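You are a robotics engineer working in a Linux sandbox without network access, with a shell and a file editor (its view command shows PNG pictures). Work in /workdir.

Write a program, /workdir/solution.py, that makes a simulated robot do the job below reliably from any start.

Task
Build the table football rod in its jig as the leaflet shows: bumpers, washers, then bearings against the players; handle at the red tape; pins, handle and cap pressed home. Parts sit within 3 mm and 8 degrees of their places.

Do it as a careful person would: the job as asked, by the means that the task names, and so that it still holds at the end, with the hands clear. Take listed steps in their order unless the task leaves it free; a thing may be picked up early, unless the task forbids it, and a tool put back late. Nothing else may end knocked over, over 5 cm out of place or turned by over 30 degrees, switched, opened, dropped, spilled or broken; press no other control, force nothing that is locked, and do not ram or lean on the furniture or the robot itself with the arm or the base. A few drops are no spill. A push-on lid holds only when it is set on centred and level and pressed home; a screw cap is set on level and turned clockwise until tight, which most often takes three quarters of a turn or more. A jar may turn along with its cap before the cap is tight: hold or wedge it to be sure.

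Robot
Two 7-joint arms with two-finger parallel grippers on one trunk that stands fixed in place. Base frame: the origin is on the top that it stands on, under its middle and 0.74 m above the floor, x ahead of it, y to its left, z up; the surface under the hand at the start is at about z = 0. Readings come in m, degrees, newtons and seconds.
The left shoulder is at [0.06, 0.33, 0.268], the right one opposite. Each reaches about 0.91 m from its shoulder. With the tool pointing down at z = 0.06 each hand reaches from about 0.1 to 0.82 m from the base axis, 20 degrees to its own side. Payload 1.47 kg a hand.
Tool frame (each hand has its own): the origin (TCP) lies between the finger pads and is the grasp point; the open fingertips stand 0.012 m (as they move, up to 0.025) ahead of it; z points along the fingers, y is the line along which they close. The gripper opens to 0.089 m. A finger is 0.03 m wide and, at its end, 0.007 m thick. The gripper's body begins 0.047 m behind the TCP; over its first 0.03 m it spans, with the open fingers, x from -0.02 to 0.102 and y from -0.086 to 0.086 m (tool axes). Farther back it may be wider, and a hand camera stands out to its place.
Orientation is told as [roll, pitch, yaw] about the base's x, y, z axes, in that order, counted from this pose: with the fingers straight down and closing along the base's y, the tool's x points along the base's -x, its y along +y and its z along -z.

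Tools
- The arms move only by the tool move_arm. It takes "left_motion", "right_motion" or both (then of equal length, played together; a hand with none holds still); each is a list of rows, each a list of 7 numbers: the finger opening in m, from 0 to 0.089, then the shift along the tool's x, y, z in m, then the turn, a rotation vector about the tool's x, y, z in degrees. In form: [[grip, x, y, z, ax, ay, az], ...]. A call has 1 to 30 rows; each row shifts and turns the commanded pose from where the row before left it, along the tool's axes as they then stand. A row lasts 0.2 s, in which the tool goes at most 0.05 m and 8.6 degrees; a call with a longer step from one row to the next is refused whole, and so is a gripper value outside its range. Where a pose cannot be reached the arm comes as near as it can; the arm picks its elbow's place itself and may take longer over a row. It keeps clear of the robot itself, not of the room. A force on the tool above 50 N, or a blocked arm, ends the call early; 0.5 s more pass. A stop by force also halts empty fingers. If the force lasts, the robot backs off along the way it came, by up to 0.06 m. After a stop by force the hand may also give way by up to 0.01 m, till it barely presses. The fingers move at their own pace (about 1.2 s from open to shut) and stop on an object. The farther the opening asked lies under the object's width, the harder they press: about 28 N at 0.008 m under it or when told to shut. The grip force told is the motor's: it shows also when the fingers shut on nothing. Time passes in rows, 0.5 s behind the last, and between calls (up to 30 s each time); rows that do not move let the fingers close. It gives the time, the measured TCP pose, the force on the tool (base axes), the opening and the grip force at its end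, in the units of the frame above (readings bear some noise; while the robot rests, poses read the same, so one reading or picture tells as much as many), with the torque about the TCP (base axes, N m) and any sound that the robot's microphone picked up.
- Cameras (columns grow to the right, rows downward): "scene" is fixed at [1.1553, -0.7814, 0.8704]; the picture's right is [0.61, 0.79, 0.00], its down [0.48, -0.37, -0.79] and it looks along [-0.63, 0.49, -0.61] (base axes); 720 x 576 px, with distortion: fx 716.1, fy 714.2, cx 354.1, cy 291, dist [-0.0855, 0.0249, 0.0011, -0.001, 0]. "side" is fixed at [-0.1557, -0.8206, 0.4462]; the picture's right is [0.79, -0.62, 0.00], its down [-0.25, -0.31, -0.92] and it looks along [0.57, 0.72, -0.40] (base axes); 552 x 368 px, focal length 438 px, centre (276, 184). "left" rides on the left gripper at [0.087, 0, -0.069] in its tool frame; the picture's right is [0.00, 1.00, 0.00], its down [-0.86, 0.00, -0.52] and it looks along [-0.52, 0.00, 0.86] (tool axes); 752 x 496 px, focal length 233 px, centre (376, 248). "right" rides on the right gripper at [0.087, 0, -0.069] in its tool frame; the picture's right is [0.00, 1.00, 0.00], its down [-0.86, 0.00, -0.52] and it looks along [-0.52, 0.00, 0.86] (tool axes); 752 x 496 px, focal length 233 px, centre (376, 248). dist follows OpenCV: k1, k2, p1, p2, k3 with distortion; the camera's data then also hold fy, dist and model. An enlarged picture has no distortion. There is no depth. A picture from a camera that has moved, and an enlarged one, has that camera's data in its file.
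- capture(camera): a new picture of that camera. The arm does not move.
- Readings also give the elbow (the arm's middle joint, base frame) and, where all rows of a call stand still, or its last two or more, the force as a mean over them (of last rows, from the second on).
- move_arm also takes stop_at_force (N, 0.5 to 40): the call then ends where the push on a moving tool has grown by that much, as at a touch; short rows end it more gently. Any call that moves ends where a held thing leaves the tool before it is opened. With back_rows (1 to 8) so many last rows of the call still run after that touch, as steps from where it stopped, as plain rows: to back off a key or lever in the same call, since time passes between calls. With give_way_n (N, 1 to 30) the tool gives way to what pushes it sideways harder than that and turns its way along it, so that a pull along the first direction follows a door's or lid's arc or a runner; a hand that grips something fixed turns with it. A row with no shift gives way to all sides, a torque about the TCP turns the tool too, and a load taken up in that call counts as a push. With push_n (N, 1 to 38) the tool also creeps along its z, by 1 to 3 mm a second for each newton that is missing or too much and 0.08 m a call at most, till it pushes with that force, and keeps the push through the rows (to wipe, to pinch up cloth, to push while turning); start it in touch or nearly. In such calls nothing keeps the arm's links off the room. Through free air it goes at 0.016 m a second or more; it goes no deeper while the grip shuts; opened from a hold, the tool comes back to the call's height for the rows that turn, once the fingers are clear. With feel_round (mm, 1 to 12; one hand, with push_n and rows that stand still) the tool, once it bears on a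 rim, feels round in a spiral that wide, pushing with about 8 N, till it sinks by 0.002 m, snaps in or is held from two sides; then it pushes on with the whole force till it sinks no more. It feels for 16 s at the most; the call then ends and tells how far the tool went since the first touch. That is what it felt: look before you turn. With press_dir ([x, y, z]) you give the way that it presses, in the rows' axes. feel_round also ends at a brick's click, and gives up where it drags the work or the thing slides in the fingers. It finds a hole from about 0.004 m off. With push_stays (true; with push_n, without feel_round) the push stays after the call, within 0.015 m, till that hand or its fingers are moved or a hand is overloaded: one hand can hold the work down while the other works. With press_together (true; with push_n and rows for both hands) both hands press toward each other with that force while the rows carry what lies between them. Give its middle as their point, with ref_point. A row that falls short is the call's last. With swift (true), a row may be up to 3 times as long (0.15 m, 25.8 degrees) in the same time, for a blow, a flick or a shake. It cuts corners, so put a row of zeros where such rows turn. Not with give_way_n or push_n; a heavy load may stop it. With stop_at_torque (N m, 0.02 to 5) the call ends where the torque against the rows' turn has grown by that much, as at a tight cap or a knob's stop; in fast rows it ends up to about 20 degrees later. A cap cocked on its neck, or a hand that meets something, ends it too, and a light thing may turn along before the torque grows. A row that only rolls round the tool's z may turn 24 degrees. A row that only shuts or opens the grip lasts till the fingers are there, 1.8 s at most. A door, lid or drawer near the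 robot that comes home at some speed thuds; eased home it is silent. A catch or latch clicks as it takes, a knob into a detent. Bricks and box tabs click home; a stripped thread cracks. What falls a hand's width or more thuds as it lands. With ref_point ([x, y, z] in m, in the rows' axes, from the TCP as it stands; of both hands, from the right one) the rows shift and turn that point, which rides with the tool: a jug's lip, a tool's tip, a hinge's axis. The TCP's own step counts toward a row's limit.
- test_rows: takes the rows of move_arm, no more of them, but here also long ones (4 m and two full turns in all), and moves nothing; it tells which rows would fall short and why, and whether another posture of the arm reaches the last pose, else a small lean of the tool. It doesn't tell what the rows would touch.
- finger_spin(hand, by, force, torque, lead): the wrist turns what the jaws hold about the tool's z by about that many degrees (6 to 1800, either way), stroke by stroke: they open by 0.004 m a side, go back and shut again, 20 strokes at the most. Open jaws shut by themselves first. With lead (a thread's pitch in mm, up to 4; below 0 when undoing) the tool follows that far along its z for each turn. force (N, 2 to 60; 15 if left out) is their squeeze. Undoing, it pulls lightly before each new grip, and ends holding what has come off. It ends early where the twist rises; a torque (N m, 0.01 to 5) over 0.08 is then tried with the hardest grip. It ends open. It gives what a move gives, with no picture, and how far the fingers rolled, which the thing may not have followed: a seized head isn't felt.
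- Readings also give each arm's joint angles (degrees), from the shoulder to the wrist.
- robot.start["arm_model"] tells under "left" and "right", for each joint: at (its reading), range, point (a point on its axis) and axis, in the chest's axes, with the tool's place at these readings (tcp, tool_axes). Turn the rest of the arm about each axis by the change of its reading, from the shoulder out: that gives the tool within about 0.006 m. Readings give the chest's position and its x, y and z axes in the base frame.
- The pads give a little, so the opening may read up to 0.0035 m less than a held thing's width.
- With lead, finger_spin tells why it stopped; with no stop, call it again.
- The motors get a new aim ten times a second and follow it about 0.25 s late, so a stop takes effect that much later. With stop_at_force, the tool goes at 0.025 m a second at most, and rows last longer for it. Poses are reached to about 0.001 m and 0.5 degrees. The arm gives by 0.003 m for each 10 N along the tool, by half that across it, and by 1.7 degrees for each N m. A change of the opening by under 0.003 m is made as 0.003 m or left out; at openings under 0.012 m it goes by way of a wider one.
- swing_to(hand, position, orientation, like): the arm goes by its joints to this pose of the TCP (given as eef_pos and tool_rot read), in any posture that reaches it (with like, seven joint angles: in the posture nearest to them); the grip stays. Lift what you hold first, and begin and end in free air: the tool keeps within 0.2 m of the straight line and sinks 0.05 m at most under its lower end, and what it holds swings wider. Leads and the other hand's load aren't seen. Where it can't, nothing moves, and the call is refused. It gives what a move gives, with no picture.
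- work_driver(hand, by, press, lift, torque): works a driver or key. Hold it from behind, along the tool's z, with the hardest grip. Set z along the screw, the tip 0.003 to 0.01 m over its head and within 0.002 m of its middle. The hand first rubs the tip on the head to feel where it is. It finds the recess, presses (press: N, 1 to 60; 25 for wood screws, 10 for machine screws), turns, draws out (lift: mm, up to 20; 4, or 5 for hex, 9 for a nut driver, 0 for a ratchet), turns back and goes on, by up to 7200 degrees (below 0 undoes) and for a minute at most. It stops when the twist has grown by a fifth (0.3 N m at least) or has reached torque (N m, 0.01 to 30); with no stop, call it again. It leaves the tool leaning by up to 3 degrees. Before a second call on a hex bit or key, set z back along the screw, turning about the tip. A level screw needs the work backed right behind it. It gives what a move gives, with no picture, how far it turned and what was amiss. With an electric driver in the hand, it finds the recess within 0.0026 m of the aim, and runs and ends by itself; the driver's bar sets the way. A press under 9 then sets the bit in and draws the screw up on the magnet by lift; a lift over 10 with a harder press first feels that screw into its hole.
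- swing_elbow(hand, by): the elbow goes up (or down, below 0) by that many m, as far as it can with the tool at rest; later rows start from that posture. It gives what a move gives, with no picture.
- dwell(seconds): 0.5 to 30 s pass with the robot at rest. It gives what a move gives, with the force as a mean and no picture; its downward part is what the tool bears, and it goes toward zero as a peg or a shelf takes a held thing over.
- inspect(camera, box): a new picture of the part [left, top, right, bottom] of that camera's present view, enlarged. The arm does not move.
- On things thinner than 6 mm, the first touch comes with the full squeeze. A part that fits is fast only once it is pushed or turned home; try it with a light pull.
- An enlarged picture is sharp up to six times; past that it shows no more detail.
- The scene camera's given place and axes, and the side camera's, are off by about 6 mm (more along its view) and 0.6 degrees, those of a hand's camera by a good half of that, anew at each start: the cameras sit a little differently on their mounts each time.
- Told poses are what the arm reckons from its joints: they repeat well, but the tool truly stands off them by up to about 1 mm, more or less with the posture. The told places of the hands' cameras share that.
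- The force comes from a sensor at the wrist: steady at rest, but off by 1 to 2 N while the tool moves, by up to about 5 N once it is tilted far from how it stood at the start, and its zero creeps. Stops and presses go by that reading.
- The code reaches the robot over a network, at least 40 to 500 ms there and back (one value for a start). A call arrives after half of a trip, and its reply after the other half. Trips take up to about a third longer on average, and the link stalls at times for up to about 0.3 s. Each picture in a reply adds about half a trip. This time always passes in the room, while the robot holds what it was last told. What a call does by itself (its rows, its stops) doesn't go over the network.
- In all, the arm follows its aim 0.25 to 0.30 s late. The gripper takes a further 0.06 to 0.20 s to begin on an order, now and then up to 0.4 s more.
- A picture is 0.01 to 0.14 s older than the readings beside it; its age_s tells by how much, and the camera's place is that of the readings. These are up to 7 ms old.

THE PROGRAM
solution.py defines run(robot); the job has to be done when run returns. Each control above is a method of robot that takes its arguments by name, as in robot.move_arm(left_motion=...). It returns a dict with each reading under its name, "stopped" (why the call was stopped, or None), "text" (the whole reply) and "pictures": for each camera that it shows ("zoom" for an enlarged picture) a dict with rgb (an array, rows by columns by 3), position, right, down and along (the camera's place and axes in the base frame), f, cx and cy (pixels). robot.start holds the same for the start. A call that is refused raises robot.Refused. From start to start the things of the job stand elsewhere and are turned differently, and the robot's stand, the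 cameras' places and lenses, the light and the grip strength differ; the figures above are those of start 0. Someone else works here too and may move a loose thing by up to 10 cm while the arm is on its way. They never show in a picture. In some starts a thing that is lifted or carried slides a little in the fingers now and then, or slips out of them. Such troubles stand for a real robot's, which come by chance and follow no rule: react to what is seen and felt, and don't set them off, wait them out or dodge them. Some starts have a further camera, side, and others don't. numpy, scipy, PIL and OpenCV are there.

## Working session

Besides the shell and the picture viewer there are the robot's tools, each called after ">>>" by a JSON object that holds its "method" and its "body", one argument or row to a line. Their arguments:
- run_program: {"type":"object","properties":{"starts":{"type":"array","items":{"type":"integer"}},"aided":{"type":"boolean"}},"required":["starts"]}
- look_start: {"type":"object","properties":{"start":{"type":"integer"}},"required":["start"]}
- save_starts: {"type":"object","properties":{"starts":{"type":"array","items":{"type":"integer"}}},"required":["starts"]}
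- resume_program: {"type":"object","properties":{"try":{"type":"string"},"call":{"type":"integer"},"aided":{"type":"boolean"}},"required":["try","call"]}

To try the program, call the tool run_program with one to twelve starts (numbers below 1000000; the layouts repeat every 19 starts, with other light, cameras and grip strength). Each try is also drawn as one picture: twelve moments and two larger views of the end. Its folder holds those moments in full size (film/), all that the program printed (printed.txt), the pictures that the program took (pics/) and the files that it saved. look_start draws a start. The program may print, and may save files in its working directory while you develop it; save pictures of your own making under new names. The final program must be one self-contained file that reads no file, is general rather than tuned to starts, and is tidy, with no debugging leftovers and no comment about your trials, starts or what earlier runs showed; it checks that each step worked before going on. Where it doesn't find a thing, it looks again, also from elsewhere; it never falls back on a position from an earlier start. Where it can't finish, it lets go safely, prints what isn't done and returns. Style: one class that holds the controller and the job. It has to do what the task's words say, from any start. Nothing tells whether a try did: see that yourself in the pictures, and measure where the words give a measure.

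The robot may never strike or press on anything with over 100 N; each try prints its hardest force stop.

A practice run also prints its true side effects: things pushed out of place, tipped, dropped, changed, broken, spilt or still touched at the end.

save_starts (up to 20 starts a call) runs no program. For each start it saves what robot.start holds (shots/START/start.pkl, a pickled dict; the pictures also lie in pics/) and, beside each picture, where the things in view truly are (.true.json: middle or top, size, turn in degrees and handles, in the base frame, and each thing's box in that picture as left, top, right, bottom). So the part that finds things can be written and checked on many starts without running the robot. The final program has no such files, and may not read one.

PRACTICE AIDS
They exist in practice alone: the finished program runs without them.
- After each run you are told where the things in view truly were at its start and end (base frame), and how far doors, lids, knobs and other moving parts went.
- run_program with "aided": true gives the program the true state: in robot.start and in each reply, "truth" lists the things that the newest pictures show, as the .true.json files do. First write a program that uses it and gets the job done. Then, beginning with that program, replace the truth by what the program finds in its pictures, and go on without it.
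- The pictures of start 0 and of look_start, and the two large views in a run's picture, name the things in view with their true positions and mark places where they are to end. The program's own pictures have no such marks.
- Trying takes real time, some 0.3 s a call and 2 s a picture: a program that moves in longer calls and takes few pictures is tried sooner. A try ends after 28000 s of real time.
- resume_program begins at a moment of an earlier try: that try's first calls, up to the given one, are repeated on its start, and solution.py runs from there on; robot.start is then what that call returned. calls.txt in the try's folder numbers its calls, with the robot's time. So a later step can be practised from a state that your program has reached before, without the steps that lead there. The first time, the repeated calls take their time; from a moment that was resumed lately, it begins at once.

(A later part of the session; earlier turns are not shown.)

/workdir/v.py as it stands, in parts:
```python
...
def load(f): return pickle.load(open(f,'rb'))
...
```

View /workdir/pics/m.png

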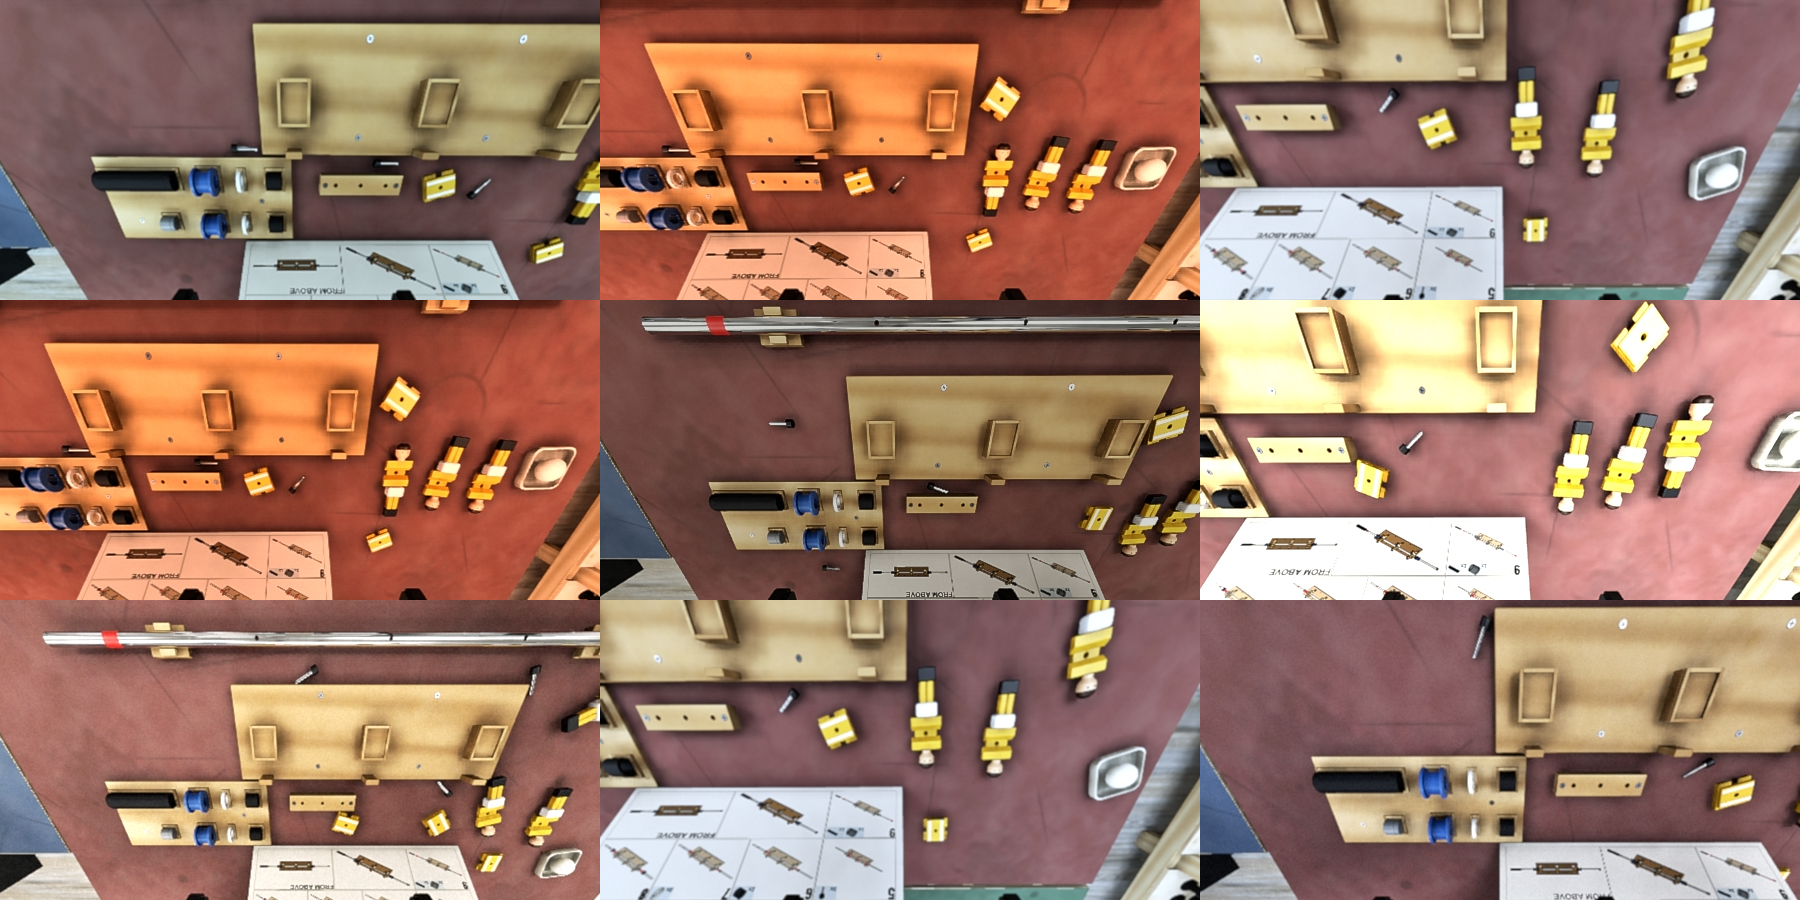

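```bash
cd /workdir && ls && cat src/a_head.py src/c_motion.py
```

```text
cal0_0.npy
cal0_1.npy
dev_collect.py
kin.py
lib0.py
mont.py
pics
runs
shots
solution.py
src
start0
t1.py
t2.py
v.py
"""Builds the table football rod in its jig with two arms and their hand cameras."""

import cv2
import numpy as np
from scipy.optimize import least_squares
from scipy.spatial.transform import Rotation

HANDS = ("left", "right")
SIDE = {"left": 1.0, "right": -1.0}
OTHER = {"left": "right", "right": "left"}
X, Y, Z = np.eye(3)
MAX_OPENING = 0.089
TRAVEL_Z = 0.16


def unit(vector):
    return np.asarray(vector, float) / np.linalg.norm(vector)


def turn(axis, degrees):
    return Rotation.from_rotvec(unit(axis) * degrees, degrees=True).as_matrix()


def heading(vector):
    return float(np.degrees(np.arctan2(vector[1], vector[0])))


def wrap(degrees, period=360.0):
    return (degrees + period / 2) % period - period / 2


def level(point, z):
    return np.array([point[0], point[1], z])


def attitude(yaw, pitch=0.0, roll=0.0):
    """Tool axes as columns. A positive pitch lowers the camera's side of the hand."""
    return turn(Z, yaw) @ turn(Y, pitch) @ turn(X, roll) @ np.diag([-1.0, 1.0, -1.0])


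def tip_reach(opening):
    """How far the fingertips stand ahead of the TCP at this opening."""
    return float(np.interp(opening, [0.0, 0.016, 0.032, 0.045, 0.06, 0.089],
                           [0.0241, 0.0249, 0.0246, 0.0235, 0.021, 0.0122]))


def project(view, points):
    local = (np.asarray(points, float) - view["at"]) @ view["axes"]
    return view["centre"] + view["f"] * local[..., :2] / np.maximum(local[..., 2:], 1e-4)


def sight(view, pixels):
    flat = (np.asarray(pixels, float) - view["centre"]) / view["f"]
    return np.concatenate([flat, np.ones_like(flat[..., :1])], -1) @ view["axes"].T


def on_plane(view, pixels, origin, normal=Z):
    """Where the lines of sight meet a plane; a number as origin is a level plane's height."""
    origin = Z * origin if np.isscalar(origin) else origin
    rays = sight(view, pixels)
    return view["at"] + rays * (((origin - view["at"]) @ normal) / (rays @ normal))[..., None]


def corrected(picture, mount_error):
    """A picture with its camera's pose put right by a shift and a turn in the camera's axes."""
    axes = np.column_stack([picture["right"], picture["down"], picture["along"]])
    axes = Rotation.from_matrix(axes).as_matrix()
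    return {"rgb": picture["rgb"], "f": picture["f"], "raw": picture,
            "centre": np.array([picture["cx"], picture["cy"]]) - 0.5,
            "at": np.array(picture["position"]) + axes @ mount_error[:3],
            "axes": axes @ Rotation.from_rotvec(mount_error[3:]).as_matrix()}


class RodBuilder:
    """Drives the robot and does the job. Lengths are in m, angles in degrees, forces in N."""

    def __init__(self, robot):
        self.robot = robot
        self.state = robot.start
        self.aim = {hand: self.pose(hand) for hand in HANDS}
        self.opening = {hand: min(MAX_OPENING, self.width(hand)) for hand in HANDS}
        self.shoulder, self.mount = {}, {}
        for hand in HANDS:
            model = robot.start["arm_model"][hand]
            self.shoulder[hand] = np.add(model["point"][0], robot.start["chest position"])
            camera = corrected(robot.start["pictures"][hand], np.zeros(6))
            axes = np.array(model["tool_axes"]).T
            self.mount[hand] = (axes.T @ (camera["at"] - self.pose(hand)[0]), axes.T @ camera["axes"])
        self.mount_error = {hand: np.zeros(6) for hand in HANDS}

    # ------------------------------------------------------------------ readings and moves

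    def pose(self, hand):
        roll, pitch, yaw = self.state[hand + "_tool_rot"]
        return np.array(self.state[hand + "_eef_pos"]), attitude(yaw, pitch, roll)

    def width(self, hand):
        return self.state[hand + "_grip_width"]

    def force(self, hand):
        return np.array(self.state[hand + "_contact_force"])

    def wound_yaw(self, hand, position, axes):
        """The tool's yaw, counted so that the wrist's stop never lies between two values."""
        outward = heading(position - self.shoulder[hand])
        return outward + (heading(axes[:, 1]) - 90.0 - outward) % 360.0

    def rows(self, hand, poses, step=0.045, least=1, spin=8.0):
        """Rows that lead from the present aim through the poses, each along a straight line."""
        position, axes = self.aim[hand]
        rows = []
        for goal, goal_axes in poses:
            first = self.wound_yaw(hand, position, axes)
            last = self.wound_yaw(hand, goal, goal_axes)
            if abs(wrap(last - first)) < 20.0:
                last = first + wrap(last - first)
            lean = turn(Z, -first) @ axes
            tilt = Rotation.from_matrix(lean.T @ turn(Z, -last) @ goal_axes).as_rotvec()
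            angle = abs(last - first) + np.degrees(np.linalg.norm(tilt))
            count = int(np.ceil(max(least, np.linalg.norm(goal - position) / step, angle / spin)))
            shift = (goal - position) / count
            for share in np.arange(1, count + 1) / count:
                after = (turn(Z, first + (last - first) * share) @ lean
                         @ Rotation.from_rotvec(tilt * share).as_matrix())
                spun = Rotation.from_matrix(axes.T @ after).as_rotvec(degrees=True)
                rows.append([self.opening[hand], *map(float, axes.T @ shift), *map(float, spun)])
                axes = after
            position = goal
        return rows

    def still(self, hand, count=1):
        return [[self.opening[hand]] + [0.0] * 6] * count

    def play(self, motions, **options):
        """Plays the rows of one or both hands. Returns False if they did not run to their end."""
        length = max(len(rows) for rows in motions.values())
        motions = {hand: rows + self.still(hand, length - len(rows)) for hand, rows in motions.items()}
        for start in range(0, length, 30):
            part = {hand: rows[start:start + 30] for hand, rows in motions.items()}
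            self.state = self.robot.move_arm(**{hand + "_motion": rows for hand, rows in part.items()}, **options)
            cut = bool(self.state["stopped"]) or "out of reach" in self.state["text"]
            for hand, rows in part.items():
                before = self.aim[hand][0]
                position, axes = self.aim[hand]
                for row in rows:
                    position = position + axes @ row[1:4]
                    axes = axes @ Rotation.from_rotvec(row[4:], degrees=True).as_matrix()
                if cut and "on the row's line" in self.state["text"] and np.linalg.norm(position - before) > 0:
                    line = unit(position - before)
                    position = before + line * ((self.pose(hand)[0] - before) @ line)
                elif cut or "push_n" in options or "give_way_n" in options:
                    position, axes = self.pose(hand)
                self.aim[hand] = (position, axes)
            if cut:
                return False
        return True

    def move(self, hand, position, axes=None, step=0.045, rest=0, **options):
        axes = self.aim[hand][1] if axes is None else axes
        rows = self.rows(hand, [(np.asarray(position, float), axes)], step)
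        return self.play({hand: rows + self.still(hand, rest)}, **options)

    def shift(self, hand, offset, **options):
        return self.move(hand, self.aim[hand][0] + offset, **options)

    def set_grip(self, hand, opening):
        self.opening[hand] = float(np.clip(opening, 0.0, MAX_OPENING))
        self.play({hand: self.still(hand)})

    def route(self, hand, position, axes):
        """Poses that lead up to the travelling height, across, and down to the goal."""
        here, here_axes = self.aim[hand]
        if np.linalg.norm((position - here)[:2]) < 0.012 and np.trace(here_axes.T @ axes) > 2.97:
            return [(position, axes)]
        return [(level(here, max(here[2], TRAVEL_Z)), here_axes),
                (level(position, max(position[2], TRAVEL_Z)), axes), (position, axes)]

    def travel(self, hand, position, axes):
        rows = self.rows(hand, self.route(hand, np.asarray(position, float), axes))
        return self.play({hand: rows + self.still(hand, 2)})

    # ------------------------------------------------------------------ cameras

    def camera(self, hand, pose=None):
        """The whole view that the hand's camera has with the tool at a pose, without a picture."""
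        position, axes = pose or self.pose(hand)
        offset, camera_axes = self.mount[hand]
        right, down, along = (axes @ camera_axes).T
        picture = dict(self.robot.start["pictures"][hand], position=position + axes @ offset,
                       right=right, down=down, along=along)
        return corrected(picture, self.mount_error[hand])

    def enlarge(self, hand, box):
        picture = self.robot.inspect(camera=hand, box=[int(round(edge)) for edge in box])["pictures"]["zoom"]
        return corrected(picture, self.mount_error[hand])

    def snap(self, hand, point, span):
        """An enlarged picture of a region, span wide, round a point."""
        camera = self.camera(hand)
        size = np.array(camera["rgb"].shape[1::-1], float)
        depth = max((point - camera["at"]) @ camera["axes"][:, 2], 0.03)
        half = np.minimum(max(40.0, camera["f"] * span / depth / 2), size / 2)
        middle = np.clip(project(camera, point), half, size - half)
        return self.enlarge(hand, [*(middle - half), *(middle + half)])

    def viewpoint(self, hand, point, distance, yaw, slant=0.0):
        """The tool pose whose camera sees a point from this far, slant degrees off the plumb line."""
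        axes = attitude(yaw, 12.0 - slant)
        line = axes @ turn(Y, -12.0) @ Z
        return point - line * distance - axes @ self.mount[hand][0], axes
```

```bash
cd /workdir && cat kin.py && cat v.py && cat dev_collect.py && cat mont.py && ls runs shots | head -80
```

```text
import numpy as np, pickle
from scipy.spatial.transform import Rotation as Rot
from lib0 import rpy2R
S=pickle.load(open('/workdir/shots/0/start.pkl','rb'))
def rod(a,t):
    K=np.array([[0,-a[2],a[1]],[a[2],0,-a[0]],[-a[1],a[0],0]]);return np.eye(3)+np.sin(t)*K+(1-np.cos(t))*K@K
def fk(h,q):
    m=S['arm_model'][h]; R=np.eye(3); t=np.array(S['chest position']); P=[];A=[]
    for p,a,q0,qi in zip(m['point'],m['axis'],m['at'],q):
        a=np.array(a)/np.linalg.norm(a); P.append(R@p+t);A.append(R@a)
        Q=rod(a,np.radians(qi-q0)); t=t+R@(p-Q@p); R=R@Q
    return R@m['tcp']+t,R@np.array(m['tool_axes']).T,np.array(P),np.array(A)
def ik(h,p,R,q):
    q=np.array(q,float); rg=np.array(S['arm_model'][h]['range'])
    for i in range(60):
        pc,Rc,P,A=fk(h,q); e=np.r_[p-pc,.3*Rot.from_matrix(R@Rc.T).as_rotvec()]
        J=np.r_[np.cross(A,pc-P).T,.3*A.T]
        Ji=J.T@np.linalg.inv(J@J.T+1e-4*np.eye(6))
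        z=np.zeros(7); z[2]=-np.radians(q[2])*.5
        d=Ji@e+(np.eye(7)-Ji@J)@z
        d*=min(1,.4/np.abs(d).max()); q+=np.degrees(d)
        q[6]=(q[6]+180)%360-180
        q[:6]=np.clip(q[:6],rg[:6,0],rg[:6,1])
        if np.abs(d).max()<1e-3: break
    return q,np.linalg.norm(e)
def seed(h,p):
    sg=1 if h=='right' else -1
    az=np.degrees(np.arctan2(p[1]+sg*.33,p[0]-.06))
    return [sg*az,0,0,125,0,55,0]
import numpy as np, cv2, pickle
from scipy.spatial.transform import Rotation as Rot
def proj(p,P):
    d=np.asarray(P,float)-p['position']; z=d@p['along']
    return np.stack([p['cx']-.5+p['f']*(d@p['right'])/z, p['cy']-.5+p['f']*(d@p['down'])/z],-1)
def ray(p,uv):
    uv=np.asarray(uv,float)+.5
    return p['along']+((uv[...,0:1]-p['cx'])*p['right']+(uv[...,1:2]-p['cy'])*p['down'])/p['f']
def back(p,uv,z):
    r=ray(p,uv); return p['position']+r*((z-p['position'][2])/r[...,2:3])
def load(f): return pickle.load(open(f,'rb'))
def fix(p,x):
    q=dict(p); A=np.stack([p['right'],p['down'],p['along']],1); u,s,vt=np.linalg.svd(A); A=u@vt
    q['position']=p['position']+A@x[:3]; A=A@Rot.from_rotvec(x[3:6]).as_matrix()
    q['right'],q['down'],q['along']=A.T
    if len(x)>6: q['f']=p['f']*(1+x[6])
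    return q
def ortho(p,c,hx,hy,res):
    xs=np.arange(-hx,hx+res/2,res); ys=np.arange(-hy,hy+res/2,res)
    X,Y=np.meshgrid(c[0]+xs,c[1]+ys,indexing='ij')
    P=np.stack([X,Y,np.full_like(X,c[2])],-1); uv=proj(p,P).astype(np.float32)
    return cv2.remap(p['rgb'],uv[...,0],uv[...,1],cv2.INTER_LINEAR),P
def screw(p,c):
    uv=proj(p,c)
    if not(15<uv[0]<737 and 15<uv[1]<481): return None
    im,P=ortho(p,c,.012,.012,.0002); f=im.astype(float)
    s=(f[...,0]-f[...,2])/(f.sum(-1)+10); ok=f.sum(-1)>0
    m=((s<np.median(s[ok])*.45)&ok).astype(np.uint8)
    m=cv2.morphologyEx(m,cv2.MORPH_CLOSE,np.ones((9,9),np.uint8))
    n,l,st,ce=cv2.connectedComponentsWithStats(m)
    for i in range(1,n):
        a=st[i,4]*.04
        if 30<a<70 and abs(st[i,2]-st[i,3])<5: return proj(p,P[l==i].mean(0))
def L(f):
    p=load(f); return fix(p,np.load('cal0_%d.npy'%(p['hand']=='right')))
def tri(*obs):
    A=np.zeros((3,3));b=np.zeros(3)
    for p,uv in obs:
        r=ray(p,uv);r/=np.linalg.norm(r);M=np.eye(3)-np.outer(r,r);A+=M;b+=M@p['position']
    X=np.linalg.solve(A,b)
    return np.round(X*1e3,1),round(max(np.linalg.norm(proj(p,X)-uv) for p,uv in obs),1)

import pickle
def run(robot):
    b=RodBuilder(robot); out={'tiles':[],'cal':[],'close':[]}
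    truth={}
    def note(t):
        for x in t: truth[(x['name'],tuple(x['centre']))]=x
    note(robot.start['truth'])
    for x,y,pitch in ((0.42,0.25,12),(0.28,0.18,0)):
        b.play({h:b.rows(h,[(np.array([x,SIDE[h]*y,0.30]),attitude(180,pitch))])+b.still(h,2) for h in HANDS})
        print(b.state['left_joint angles'],b.state['right_joint angles'],b.state['stopped'])
        for h in HANDS:
            for u in (0,226,452):
                v=b.enlarge(h,[u,0,u+300,300]); out['tiles'].append((h,v['raw']))
    print(v['rgb'].shape)
    c=[t for t in truth.values() if t['name']=='player rod'][0]['centre'][1]
    park=lambda h: b.travel(h,[0.22,SIDE[h]*0.60,0.25],attitude(180))
    for h in HANDS:
        park(OTHER[h])
        for dy,yaw,slant,d in ((0,180,0,.22),(0.085,90,25,.2),(-0.085,90,-10,.2),(-0.085,270,25,.2),(0.085,270,-10,.2),(0,180,30,.27)):
            P=np.array([.298,c+dy,.012])
            ok=b.travel(h,*b.viewpoint(h,P,d,yaw,slant))
            out['cal'].append((h,b.snap(h,P,0.22 if dy==0 else 0.15)['raw']))
            print(h,ok,np.round(b.state[h+'_joint angles']))
    h='right'
    for t in sorted(truth.values(),key=lambda t:t['centre'][1]):
        if t['name'] in('football player','player chest','push pin'):
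            P=np.array(t['centre'])
            if P[1]>0.02 and h=='right': park('right'); h='left'
            yaw=heading(P-b.shoulder[h])+180
            if P[0]>0.45: yaw=-60 if P[1]>c else 60
            if P[0]<0.2: yaw=180
            ok=b.travel(h,*b.viewpoint(h,P,0.24,yaw,15 if P[0]<0.2 else 0))
            out['close'].append((h,t,b.snap(h,P,0.2)['raw']))
            print(h,t['name'],P,ok,np.round(b.state[h+'_joint angles']))
    out['truth']=list(truth.values())
    pickle.dump(out,open('data.pkl','wb'))
import sys
from PIL import Image, ImageDraw
def mont(files,out,cols=3,w=600,rot=False):
    ims=[Image.open(f).convert('RGB') for f in files]
    h=int(max(i.height*w/i.width for i in ims))
    M=Image.new('RGB',(w*cols,h*((len(ims)+cols-1)//cols)))
    for j,im in enumerate(ims):
        if rot: im=im.rotate(180)
        im=im.resize((w,int(im.height*w/im.width)),Image.LANCZOS)
        ImageDraw.Draw(im).text((4,4),files[j].split('/')[-1],fill=(0,255,0))
        M.paste(im,(w*(j%cols),h*(j//cols)))
    M.save(out)
if __name__=='__main__':
    a=sys.argv
    mont(a[4:],'pics/'+a[1]+'.png',abs(int(a[2])),int(a[3]),int(a[2])<0)
runs:
002_start1
003_start0
004_start0
005_start0
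006_start0
007_start0
008_start0
009_start0
010_start14
010_start20
010_start37
010_start4

shots:
0
1
10
100
101
102
103
104
105
106
107
108
109
11
110
111
112
113
114
115
116
117
118
12
13
14
15
16
17
18
2
3
4
5
6
7
8
9
```

View /workdir/start0/pics/000_scene.png

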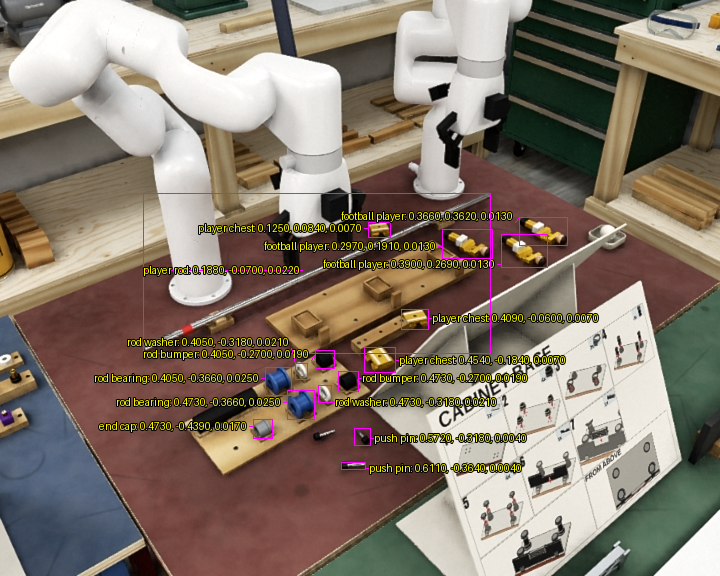

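```bash
cd /workdir && ls pics | head -80; cat t1.py; python3 -c "
import pickle
S=pickle.load(open('shots/0/start.pkl','rb'))
print(S.keys())
for t in S.get('truth',[]): print(t)
print(S['arm_model'])
"; cat shots/0/pics/*scene.true.json | head -c 3000
```

```text
m.png
m0.png
m1.png
m2.png
import sys,pickle; exec(open('src/a_head.py').read())
from PIL import Image
out=[]
for s in (20,4):
    d=pickle.load(open(f'runs/010_start{s}/data.pkl','rb'))
    xs=np.arange(-.12,.72,.001); ys=np.arange(-.7,.7,.001)
    P=np.stack([*np.meshgrid(xs,ys,indexing='ij'),np.full((len(xs),len(ys)),.005)],-1)
    best=np.full(P.shape[:2],-1.); M=np.zeros((*P.shape[:2],3),np.uint8)
    for h,p in d['tiles']:
        v=corrected(p,np.zeros(6)); uv=project(v,P).astype(np.float32)
        ok=(uv[...,0]>0)&(uv[...,0]<751)&(uv[...,1]>0)&(uv[...,1]<495)
        im=cv2.remap(p['rgb'],uv[...,0],uv[...,1],cv2.INTER_LINEAR)
        r=P-v['at']; q=np.where(ok,-r[...,2]/np.linalg.norm(r,axis=-1),-1)
        M[q>best]=im[q>best]; best=np.maximum(best,q)
    print([(p['f'],p['cx'],p['cy']) for h,p in d['tiles'][:3]])
    out.append(M)
Image.fromarray(np.vstack(out)).save('pics/m.png')
dict_keys(['stopped', 'text', 'time', 'left_eef_pos', 'left_tool_rot', 'left_contact_force', 'left_ft_torque', 'left_grip_width', 'left_grasp_force', 'left_joint angles', 'left_elbow', 'right_eef_pos', 'right_tool_rot', 'right_contact_force', 'right_ft_torque', 'right_grip_width', 'right_grasp_force', 'right_joint angles', 'right_elbow', 'chest position', 'chest axes', 'pictures', 'arm_model'])
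{'left': {'at': [46.81, -13.67, -8.08, 118.57, -1.97, 75.0, -140.5], 'range': [[-175.0, 175.0], [-116.0, 118.0], [-175.0, 175.0], [-3.0, 181.0], [-175.0, 175.0], [-95.0, 178.0], [-175.0, 175.0]], 'point': [[0.06, 0.33, 0.0], [0.06, 0.33, 0.0], [0.0126, 0.3805, 0.2847], [0.0525, 0.3487, 0.297], [0.3251, 0.1277, 0.2831], [0.3251, 0.1277, 0.2831], [0.3838, 0.0795, 0.186]], 'axis': [[0.0, 0.0, -1.0], [0.7291, 0.6845, 0.0], [0.1618, -0.1723, -0.9717], [0.6284, 0.7772, -0.0332], [-0.7456, 0.6139, 0.2592], [0.6356, 0.772, 0.0], [0.0003, -0.0003, 1.0]], 'slides': [False, False, False, False, False, False, False], 'tcp': [0.3837, 0.0795, 0.0362], 'tool_axes': [[-1.0, -0.0006, 0.0003], [-0.0006, 1.0, 0.0003], [-0.0003, 0.0003, -1.0]]}, 'right': {'at': [67.8, -34.51, -49.43, 128.9, -26.28, 76.7, -149.53], 'range': [[-175.0, 175.0], [-116.0, 118.0], [-175.0, 175.0], [-3.0, 181.0], [-175.0, 175.0], [-95.0, 178.0], [-175.0, 175.0]], 'point': [[0.06, -0.33, 0.0], [0.06, -0.33, 0.0], [-0.0027, -0.4837, 0.2415], [0.0448, -0.4727, 0.2608], [0.3635, -0.3256, 0.2494], [0.3635, -0.3256, 0.2494], [0.429, -0.2873, 0.1524]], 'axis': [[0.0, 0.0, 1.0], [-0.9258, 0.3779, 0.0], [-0.2141, -0.5246, 0.824], [-0.3656, 0.8253, 0.4304], [0.8394, 0.4921, -0.2307], [-0.5058, 0.8626, -0.0004], [-0.0004, -0.0007, -1.0]], 'slides': [False, False, False, False, False, False, False], 'tcp': [0.4289, -0.2874, 0.0026], 'tool_axes': [[-1.0, 0.0014, 0.0004], [0.0014, 1.0, -0.0007], [-0.0004, -0.0007, -1.0]]}}
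{"time_s": 0.0, "things": [{"name": "football player", "centre": [0.297, 0.191, 0.013], "size": [0.04, 0.118, 0.026], "yaw": -80.0, "tilt": 0, "foot_top_z": [0.0, 0.026], "box": [442, 229, 492, 258]}, {"name": "player chest", "centre": [0.409, -0.06, 0.007], "size": [0.04, 0.04, 0.014], "yaw": 160.0, "tilt": 0, "foot_top_z": [0.0, 0.014], "box": [401, 309, 428, 329]}, {"name": "football player", "centre": [0.39, 0.269, 0.013], "size": [0.04, 0.118, 0.026], "yaw": -92.0, "tilt": 0, "foot_top_z": [0.0, 0.026], "box": [501, 234, 547, 267]}, {"name": "player chest", "centre": [0.125, 0.084, 0.007], "size": [0.04, 0.04, 0.014], "yaw": 155.0, "tilt": 0, "foot_top_z": [0.0, 0.014], "box": [368, 222, 390, 237]}, {"name": "football player", "centre": [0.366, 0.362, 0.013], "size": [0.04, 0.118, 0.026], "yaw": -84.0, "tilt": 0, "foot_top_z": [0.0, 0.026], "box": [519, 217, 567, 245]}, {"name": "player chest", "centre": [0.454, -0.184, 0.007], "size": [0.04, 0.04, 0.014], "yaw": 79.0, "tilt": 0, "foot_top_z": [0.0, 0.014], "box": [364, 347, 395, 372]}, {"name": "player rod", "centre": [0.188, -0.07, 0.022], "size": [0.015, 0.015, 0.88], "yaw": 90.0, "tilt": 90, "foot_top_z": [0.014, 0.029], "box": [143, 193, 490, 353]}, {"name": "rod bumper", "centre": [0.405, -0.27, 0.019], "size": [0.026, 0.026, 0.022], "yaw": 90.0, "tilt": 90, "foot_top_z": [0.006, 0.032], "box": [315, 350, 334, 368]}, {"name": "rod bumper", "centre": [0.473, -0.27, 0.019], "size": [0.026, 0.026, 0.022], "yaw": 90.0, "tilt": 90, "foot_top_z": [0.006, 0.032], "box": [338, 371, 358, 391]}, {"name": "rod washer", "centre": [0.405, -0.318, 0.021], "size": [0.029, 0.029, 0.005], "yaw": 90.0, "tilt": 90, "foot_top_z": [0.006, 0.035], "box": [295, 363, 307, 379]}, {"name": "rod washer", "centre": [0.473, -0.318, 0.021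], "size": [0.029, 0.029, 0.005], "yaw": 90.0, "tilt": 90, "foot_top_z": [0.006, 0.035], "box": [318, 385, 331, 402]}, {"name": "rod bearing", "centre": [0.405, -0.366, 0.025], "size": [0.039, 0.039, 0.028], "yaw": -126.0, "tilt": 90, "foot_top_z": [0.006, 0.045], "box": [265, 367, 291, 395]}, {"name": "rod bearing", "centre": [0.473, -0.366, 0.025], "size": [0.039, 0.039, 0.028], "yaw": -126.0, "tilt": 90, "foot_top_z": [0.006, 0.045], "box": [287, 390, 314, 419]}, {"name": "end cap", "centre": [0.473, -0.439, 0.017], "size": [0.022, 0.022, 0.022], "yaw": -90.0, "tilt": 90, "foot_top_z": [0.006, 0.028], "box": [253, 419, 272, 438]}, {"name": "push pin", "centre": [0.572, -0.318, 0.004], "size": [0.012, 0.012, 0.037], "yaw": 173.0, "tilt": 82, "foot_top_z": [-0.004, 0.013], "box": [354, 428, 370, 445]}, {"name": "push pin", "centre": [0.611, -0.364, 0.004], "size": [0.012, 0.012, 0.037], "yaw": 61.0, "tilt": 82, "foot_top_z": [-0.004, 0.013], "box": [341, 462, 365, 469]}]}
```

```bash
cd /workdir && ls runs/007_start0 runs/008_start0 | head -120; python3 t1.py; cat runs/008_start0/calls.txt | head -5
```

```text
runs/007_start0:
calls.txt
ch_side.pkl
ch_side.png
ch_side2.pkl
ch_side2.png
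ch_top.pkl
ch_top.png
film
film.png
pics
pins.pkl
pins.png
pk_side.pkl
pk_side.png
pk_side2.pkl
pk_side2.png
pk_top.pkl
pk_top.png
pl_head.pkl
pl_head.png
pl_side.pkl
pl_side.png
pl_top.pkl
pl_top.png
printed.txt
rest.pkl
rest.png
rod_end.pkl
rod_end.png
rod_mid.pkl
rod_mid.png
solution.py
tr_side.pkl
tr_side.png
tr_side2.pkl
tr_side2.png
tr_side3.pkl
tr_side3.png
tr_top.pkl
tr_top.png
tr_top2.pkl
tr_top2.png

runs/008_start0:
cal0.pkl
cal0.png
cal1.pkl
cal1.png
cal10.pkl
cal10.png
cal11.pkl
cal11.png
cal12.pkl
cal12.png
cal13.pkl
cal13.png
cal14.pkl
cal14.png
cal15.pkl
cal15.png
cal16.pkl
cal16.png
cal17.pkl
cal17.png
cal18.pkl
cal18.png
cal19.pkl
cal19.png
cal2.pkl
cal2.png
cal3.pkl
cal3.png
cal4.pkl
cal4.png
cal5.pkl
cal5.png
cal6.pkl
cal6.png
cal7.pkl
cal7.png
cal8.pkl
cal8.png
cal9.pkl
cal9.png
calls.txt
film
film.png
pics
printed.txt
solution.py
[(384.8, 621.7, 410.0), (384.8, 376.0, 410.0), (384.8, 130.3, 410.0)]
[(384.8, 621.7, 410.0), (384.8, 376.0, 410.0), (384.8, 130.3, 410.0)]
1 3.1 s move_arm
2 4.5 s move_arm
3 5.6 s move_arm
4 6.7 s dwell
5 6.9 s inspect
```

View /workdir/pics/m.png

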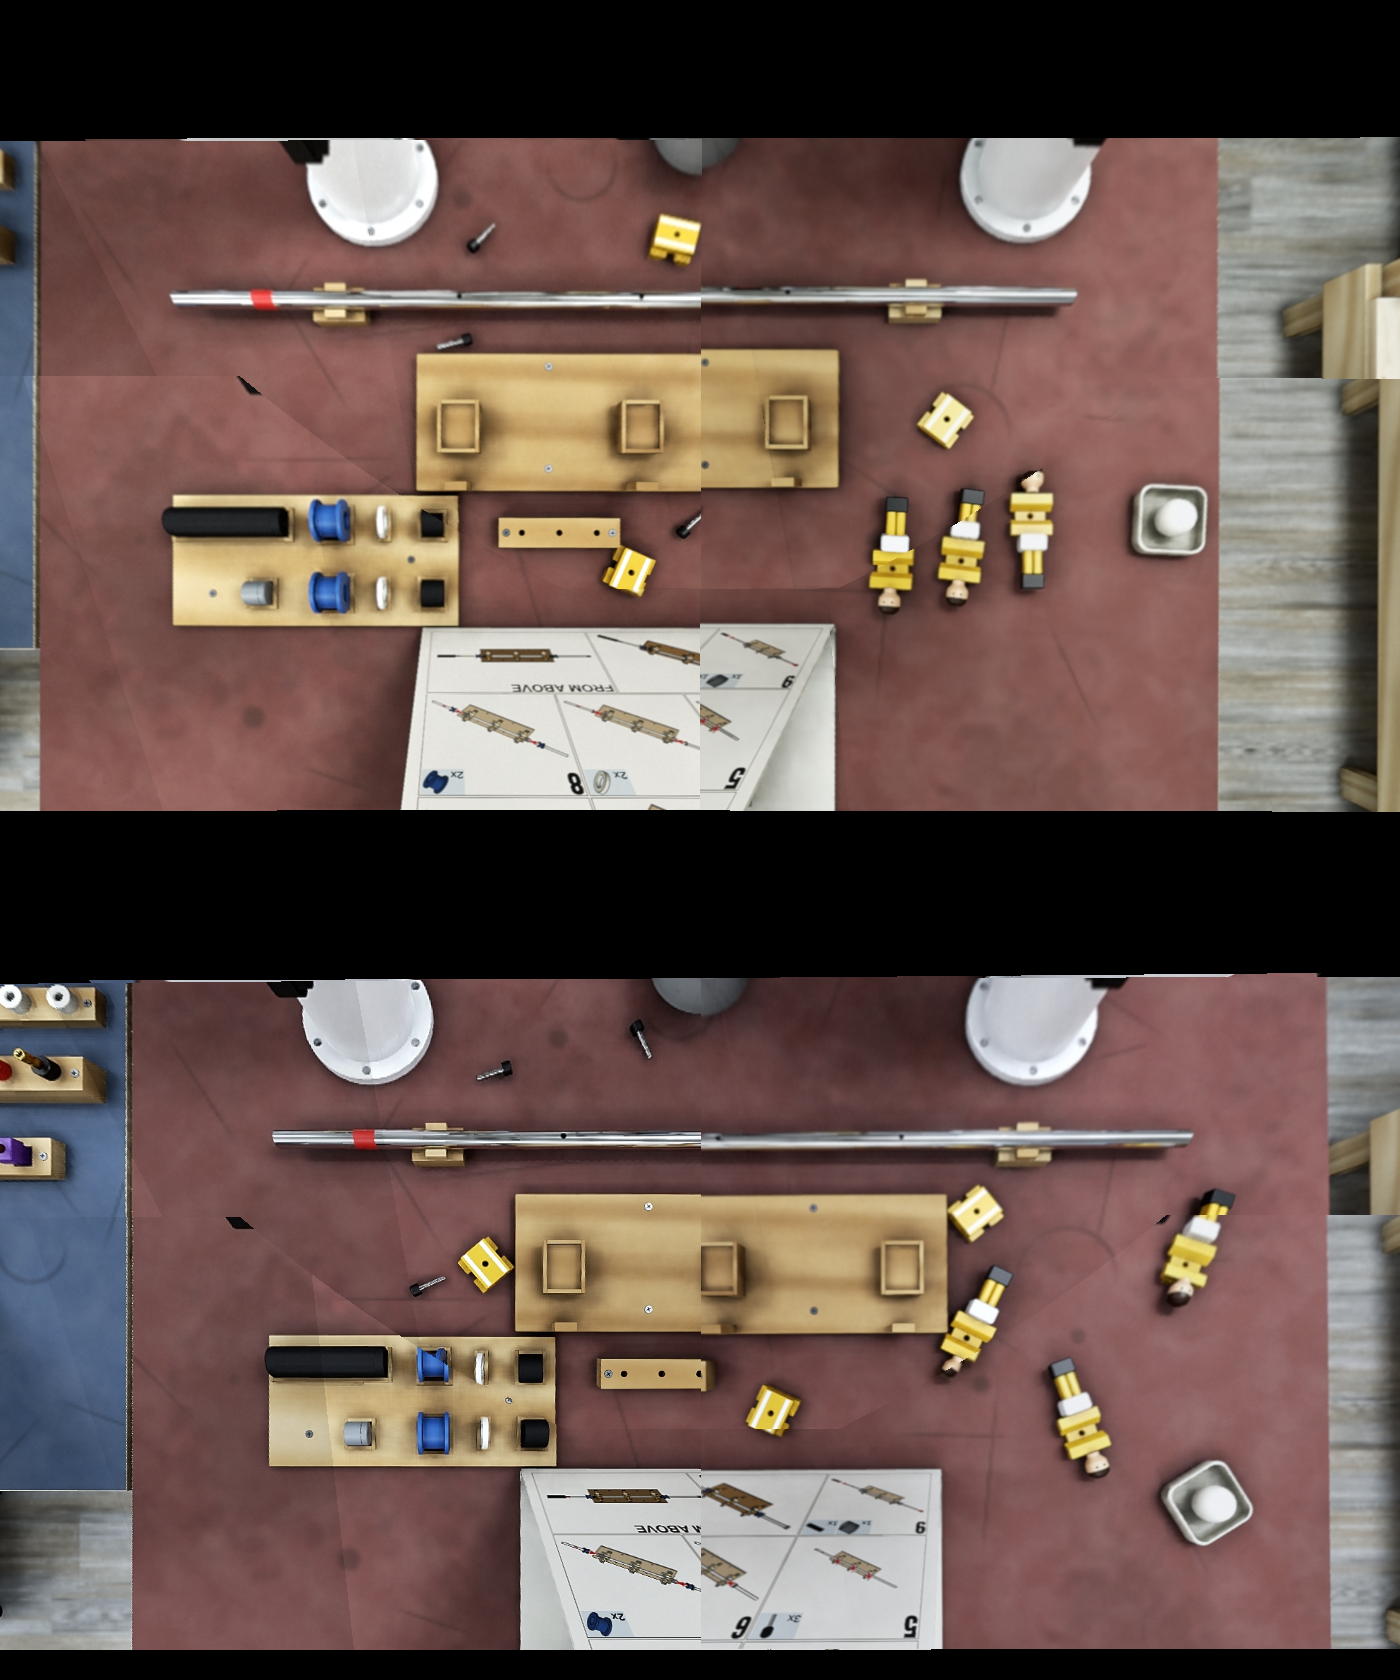

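```bash
cd /workdir && python3 mont.py m0 3 640 runs/007_start0/{pl_top,pl_side,ch_top,ch_side,pins,pk_side,tr_side,tr_side2,rod_end}.png
```

```text
(no output)
```

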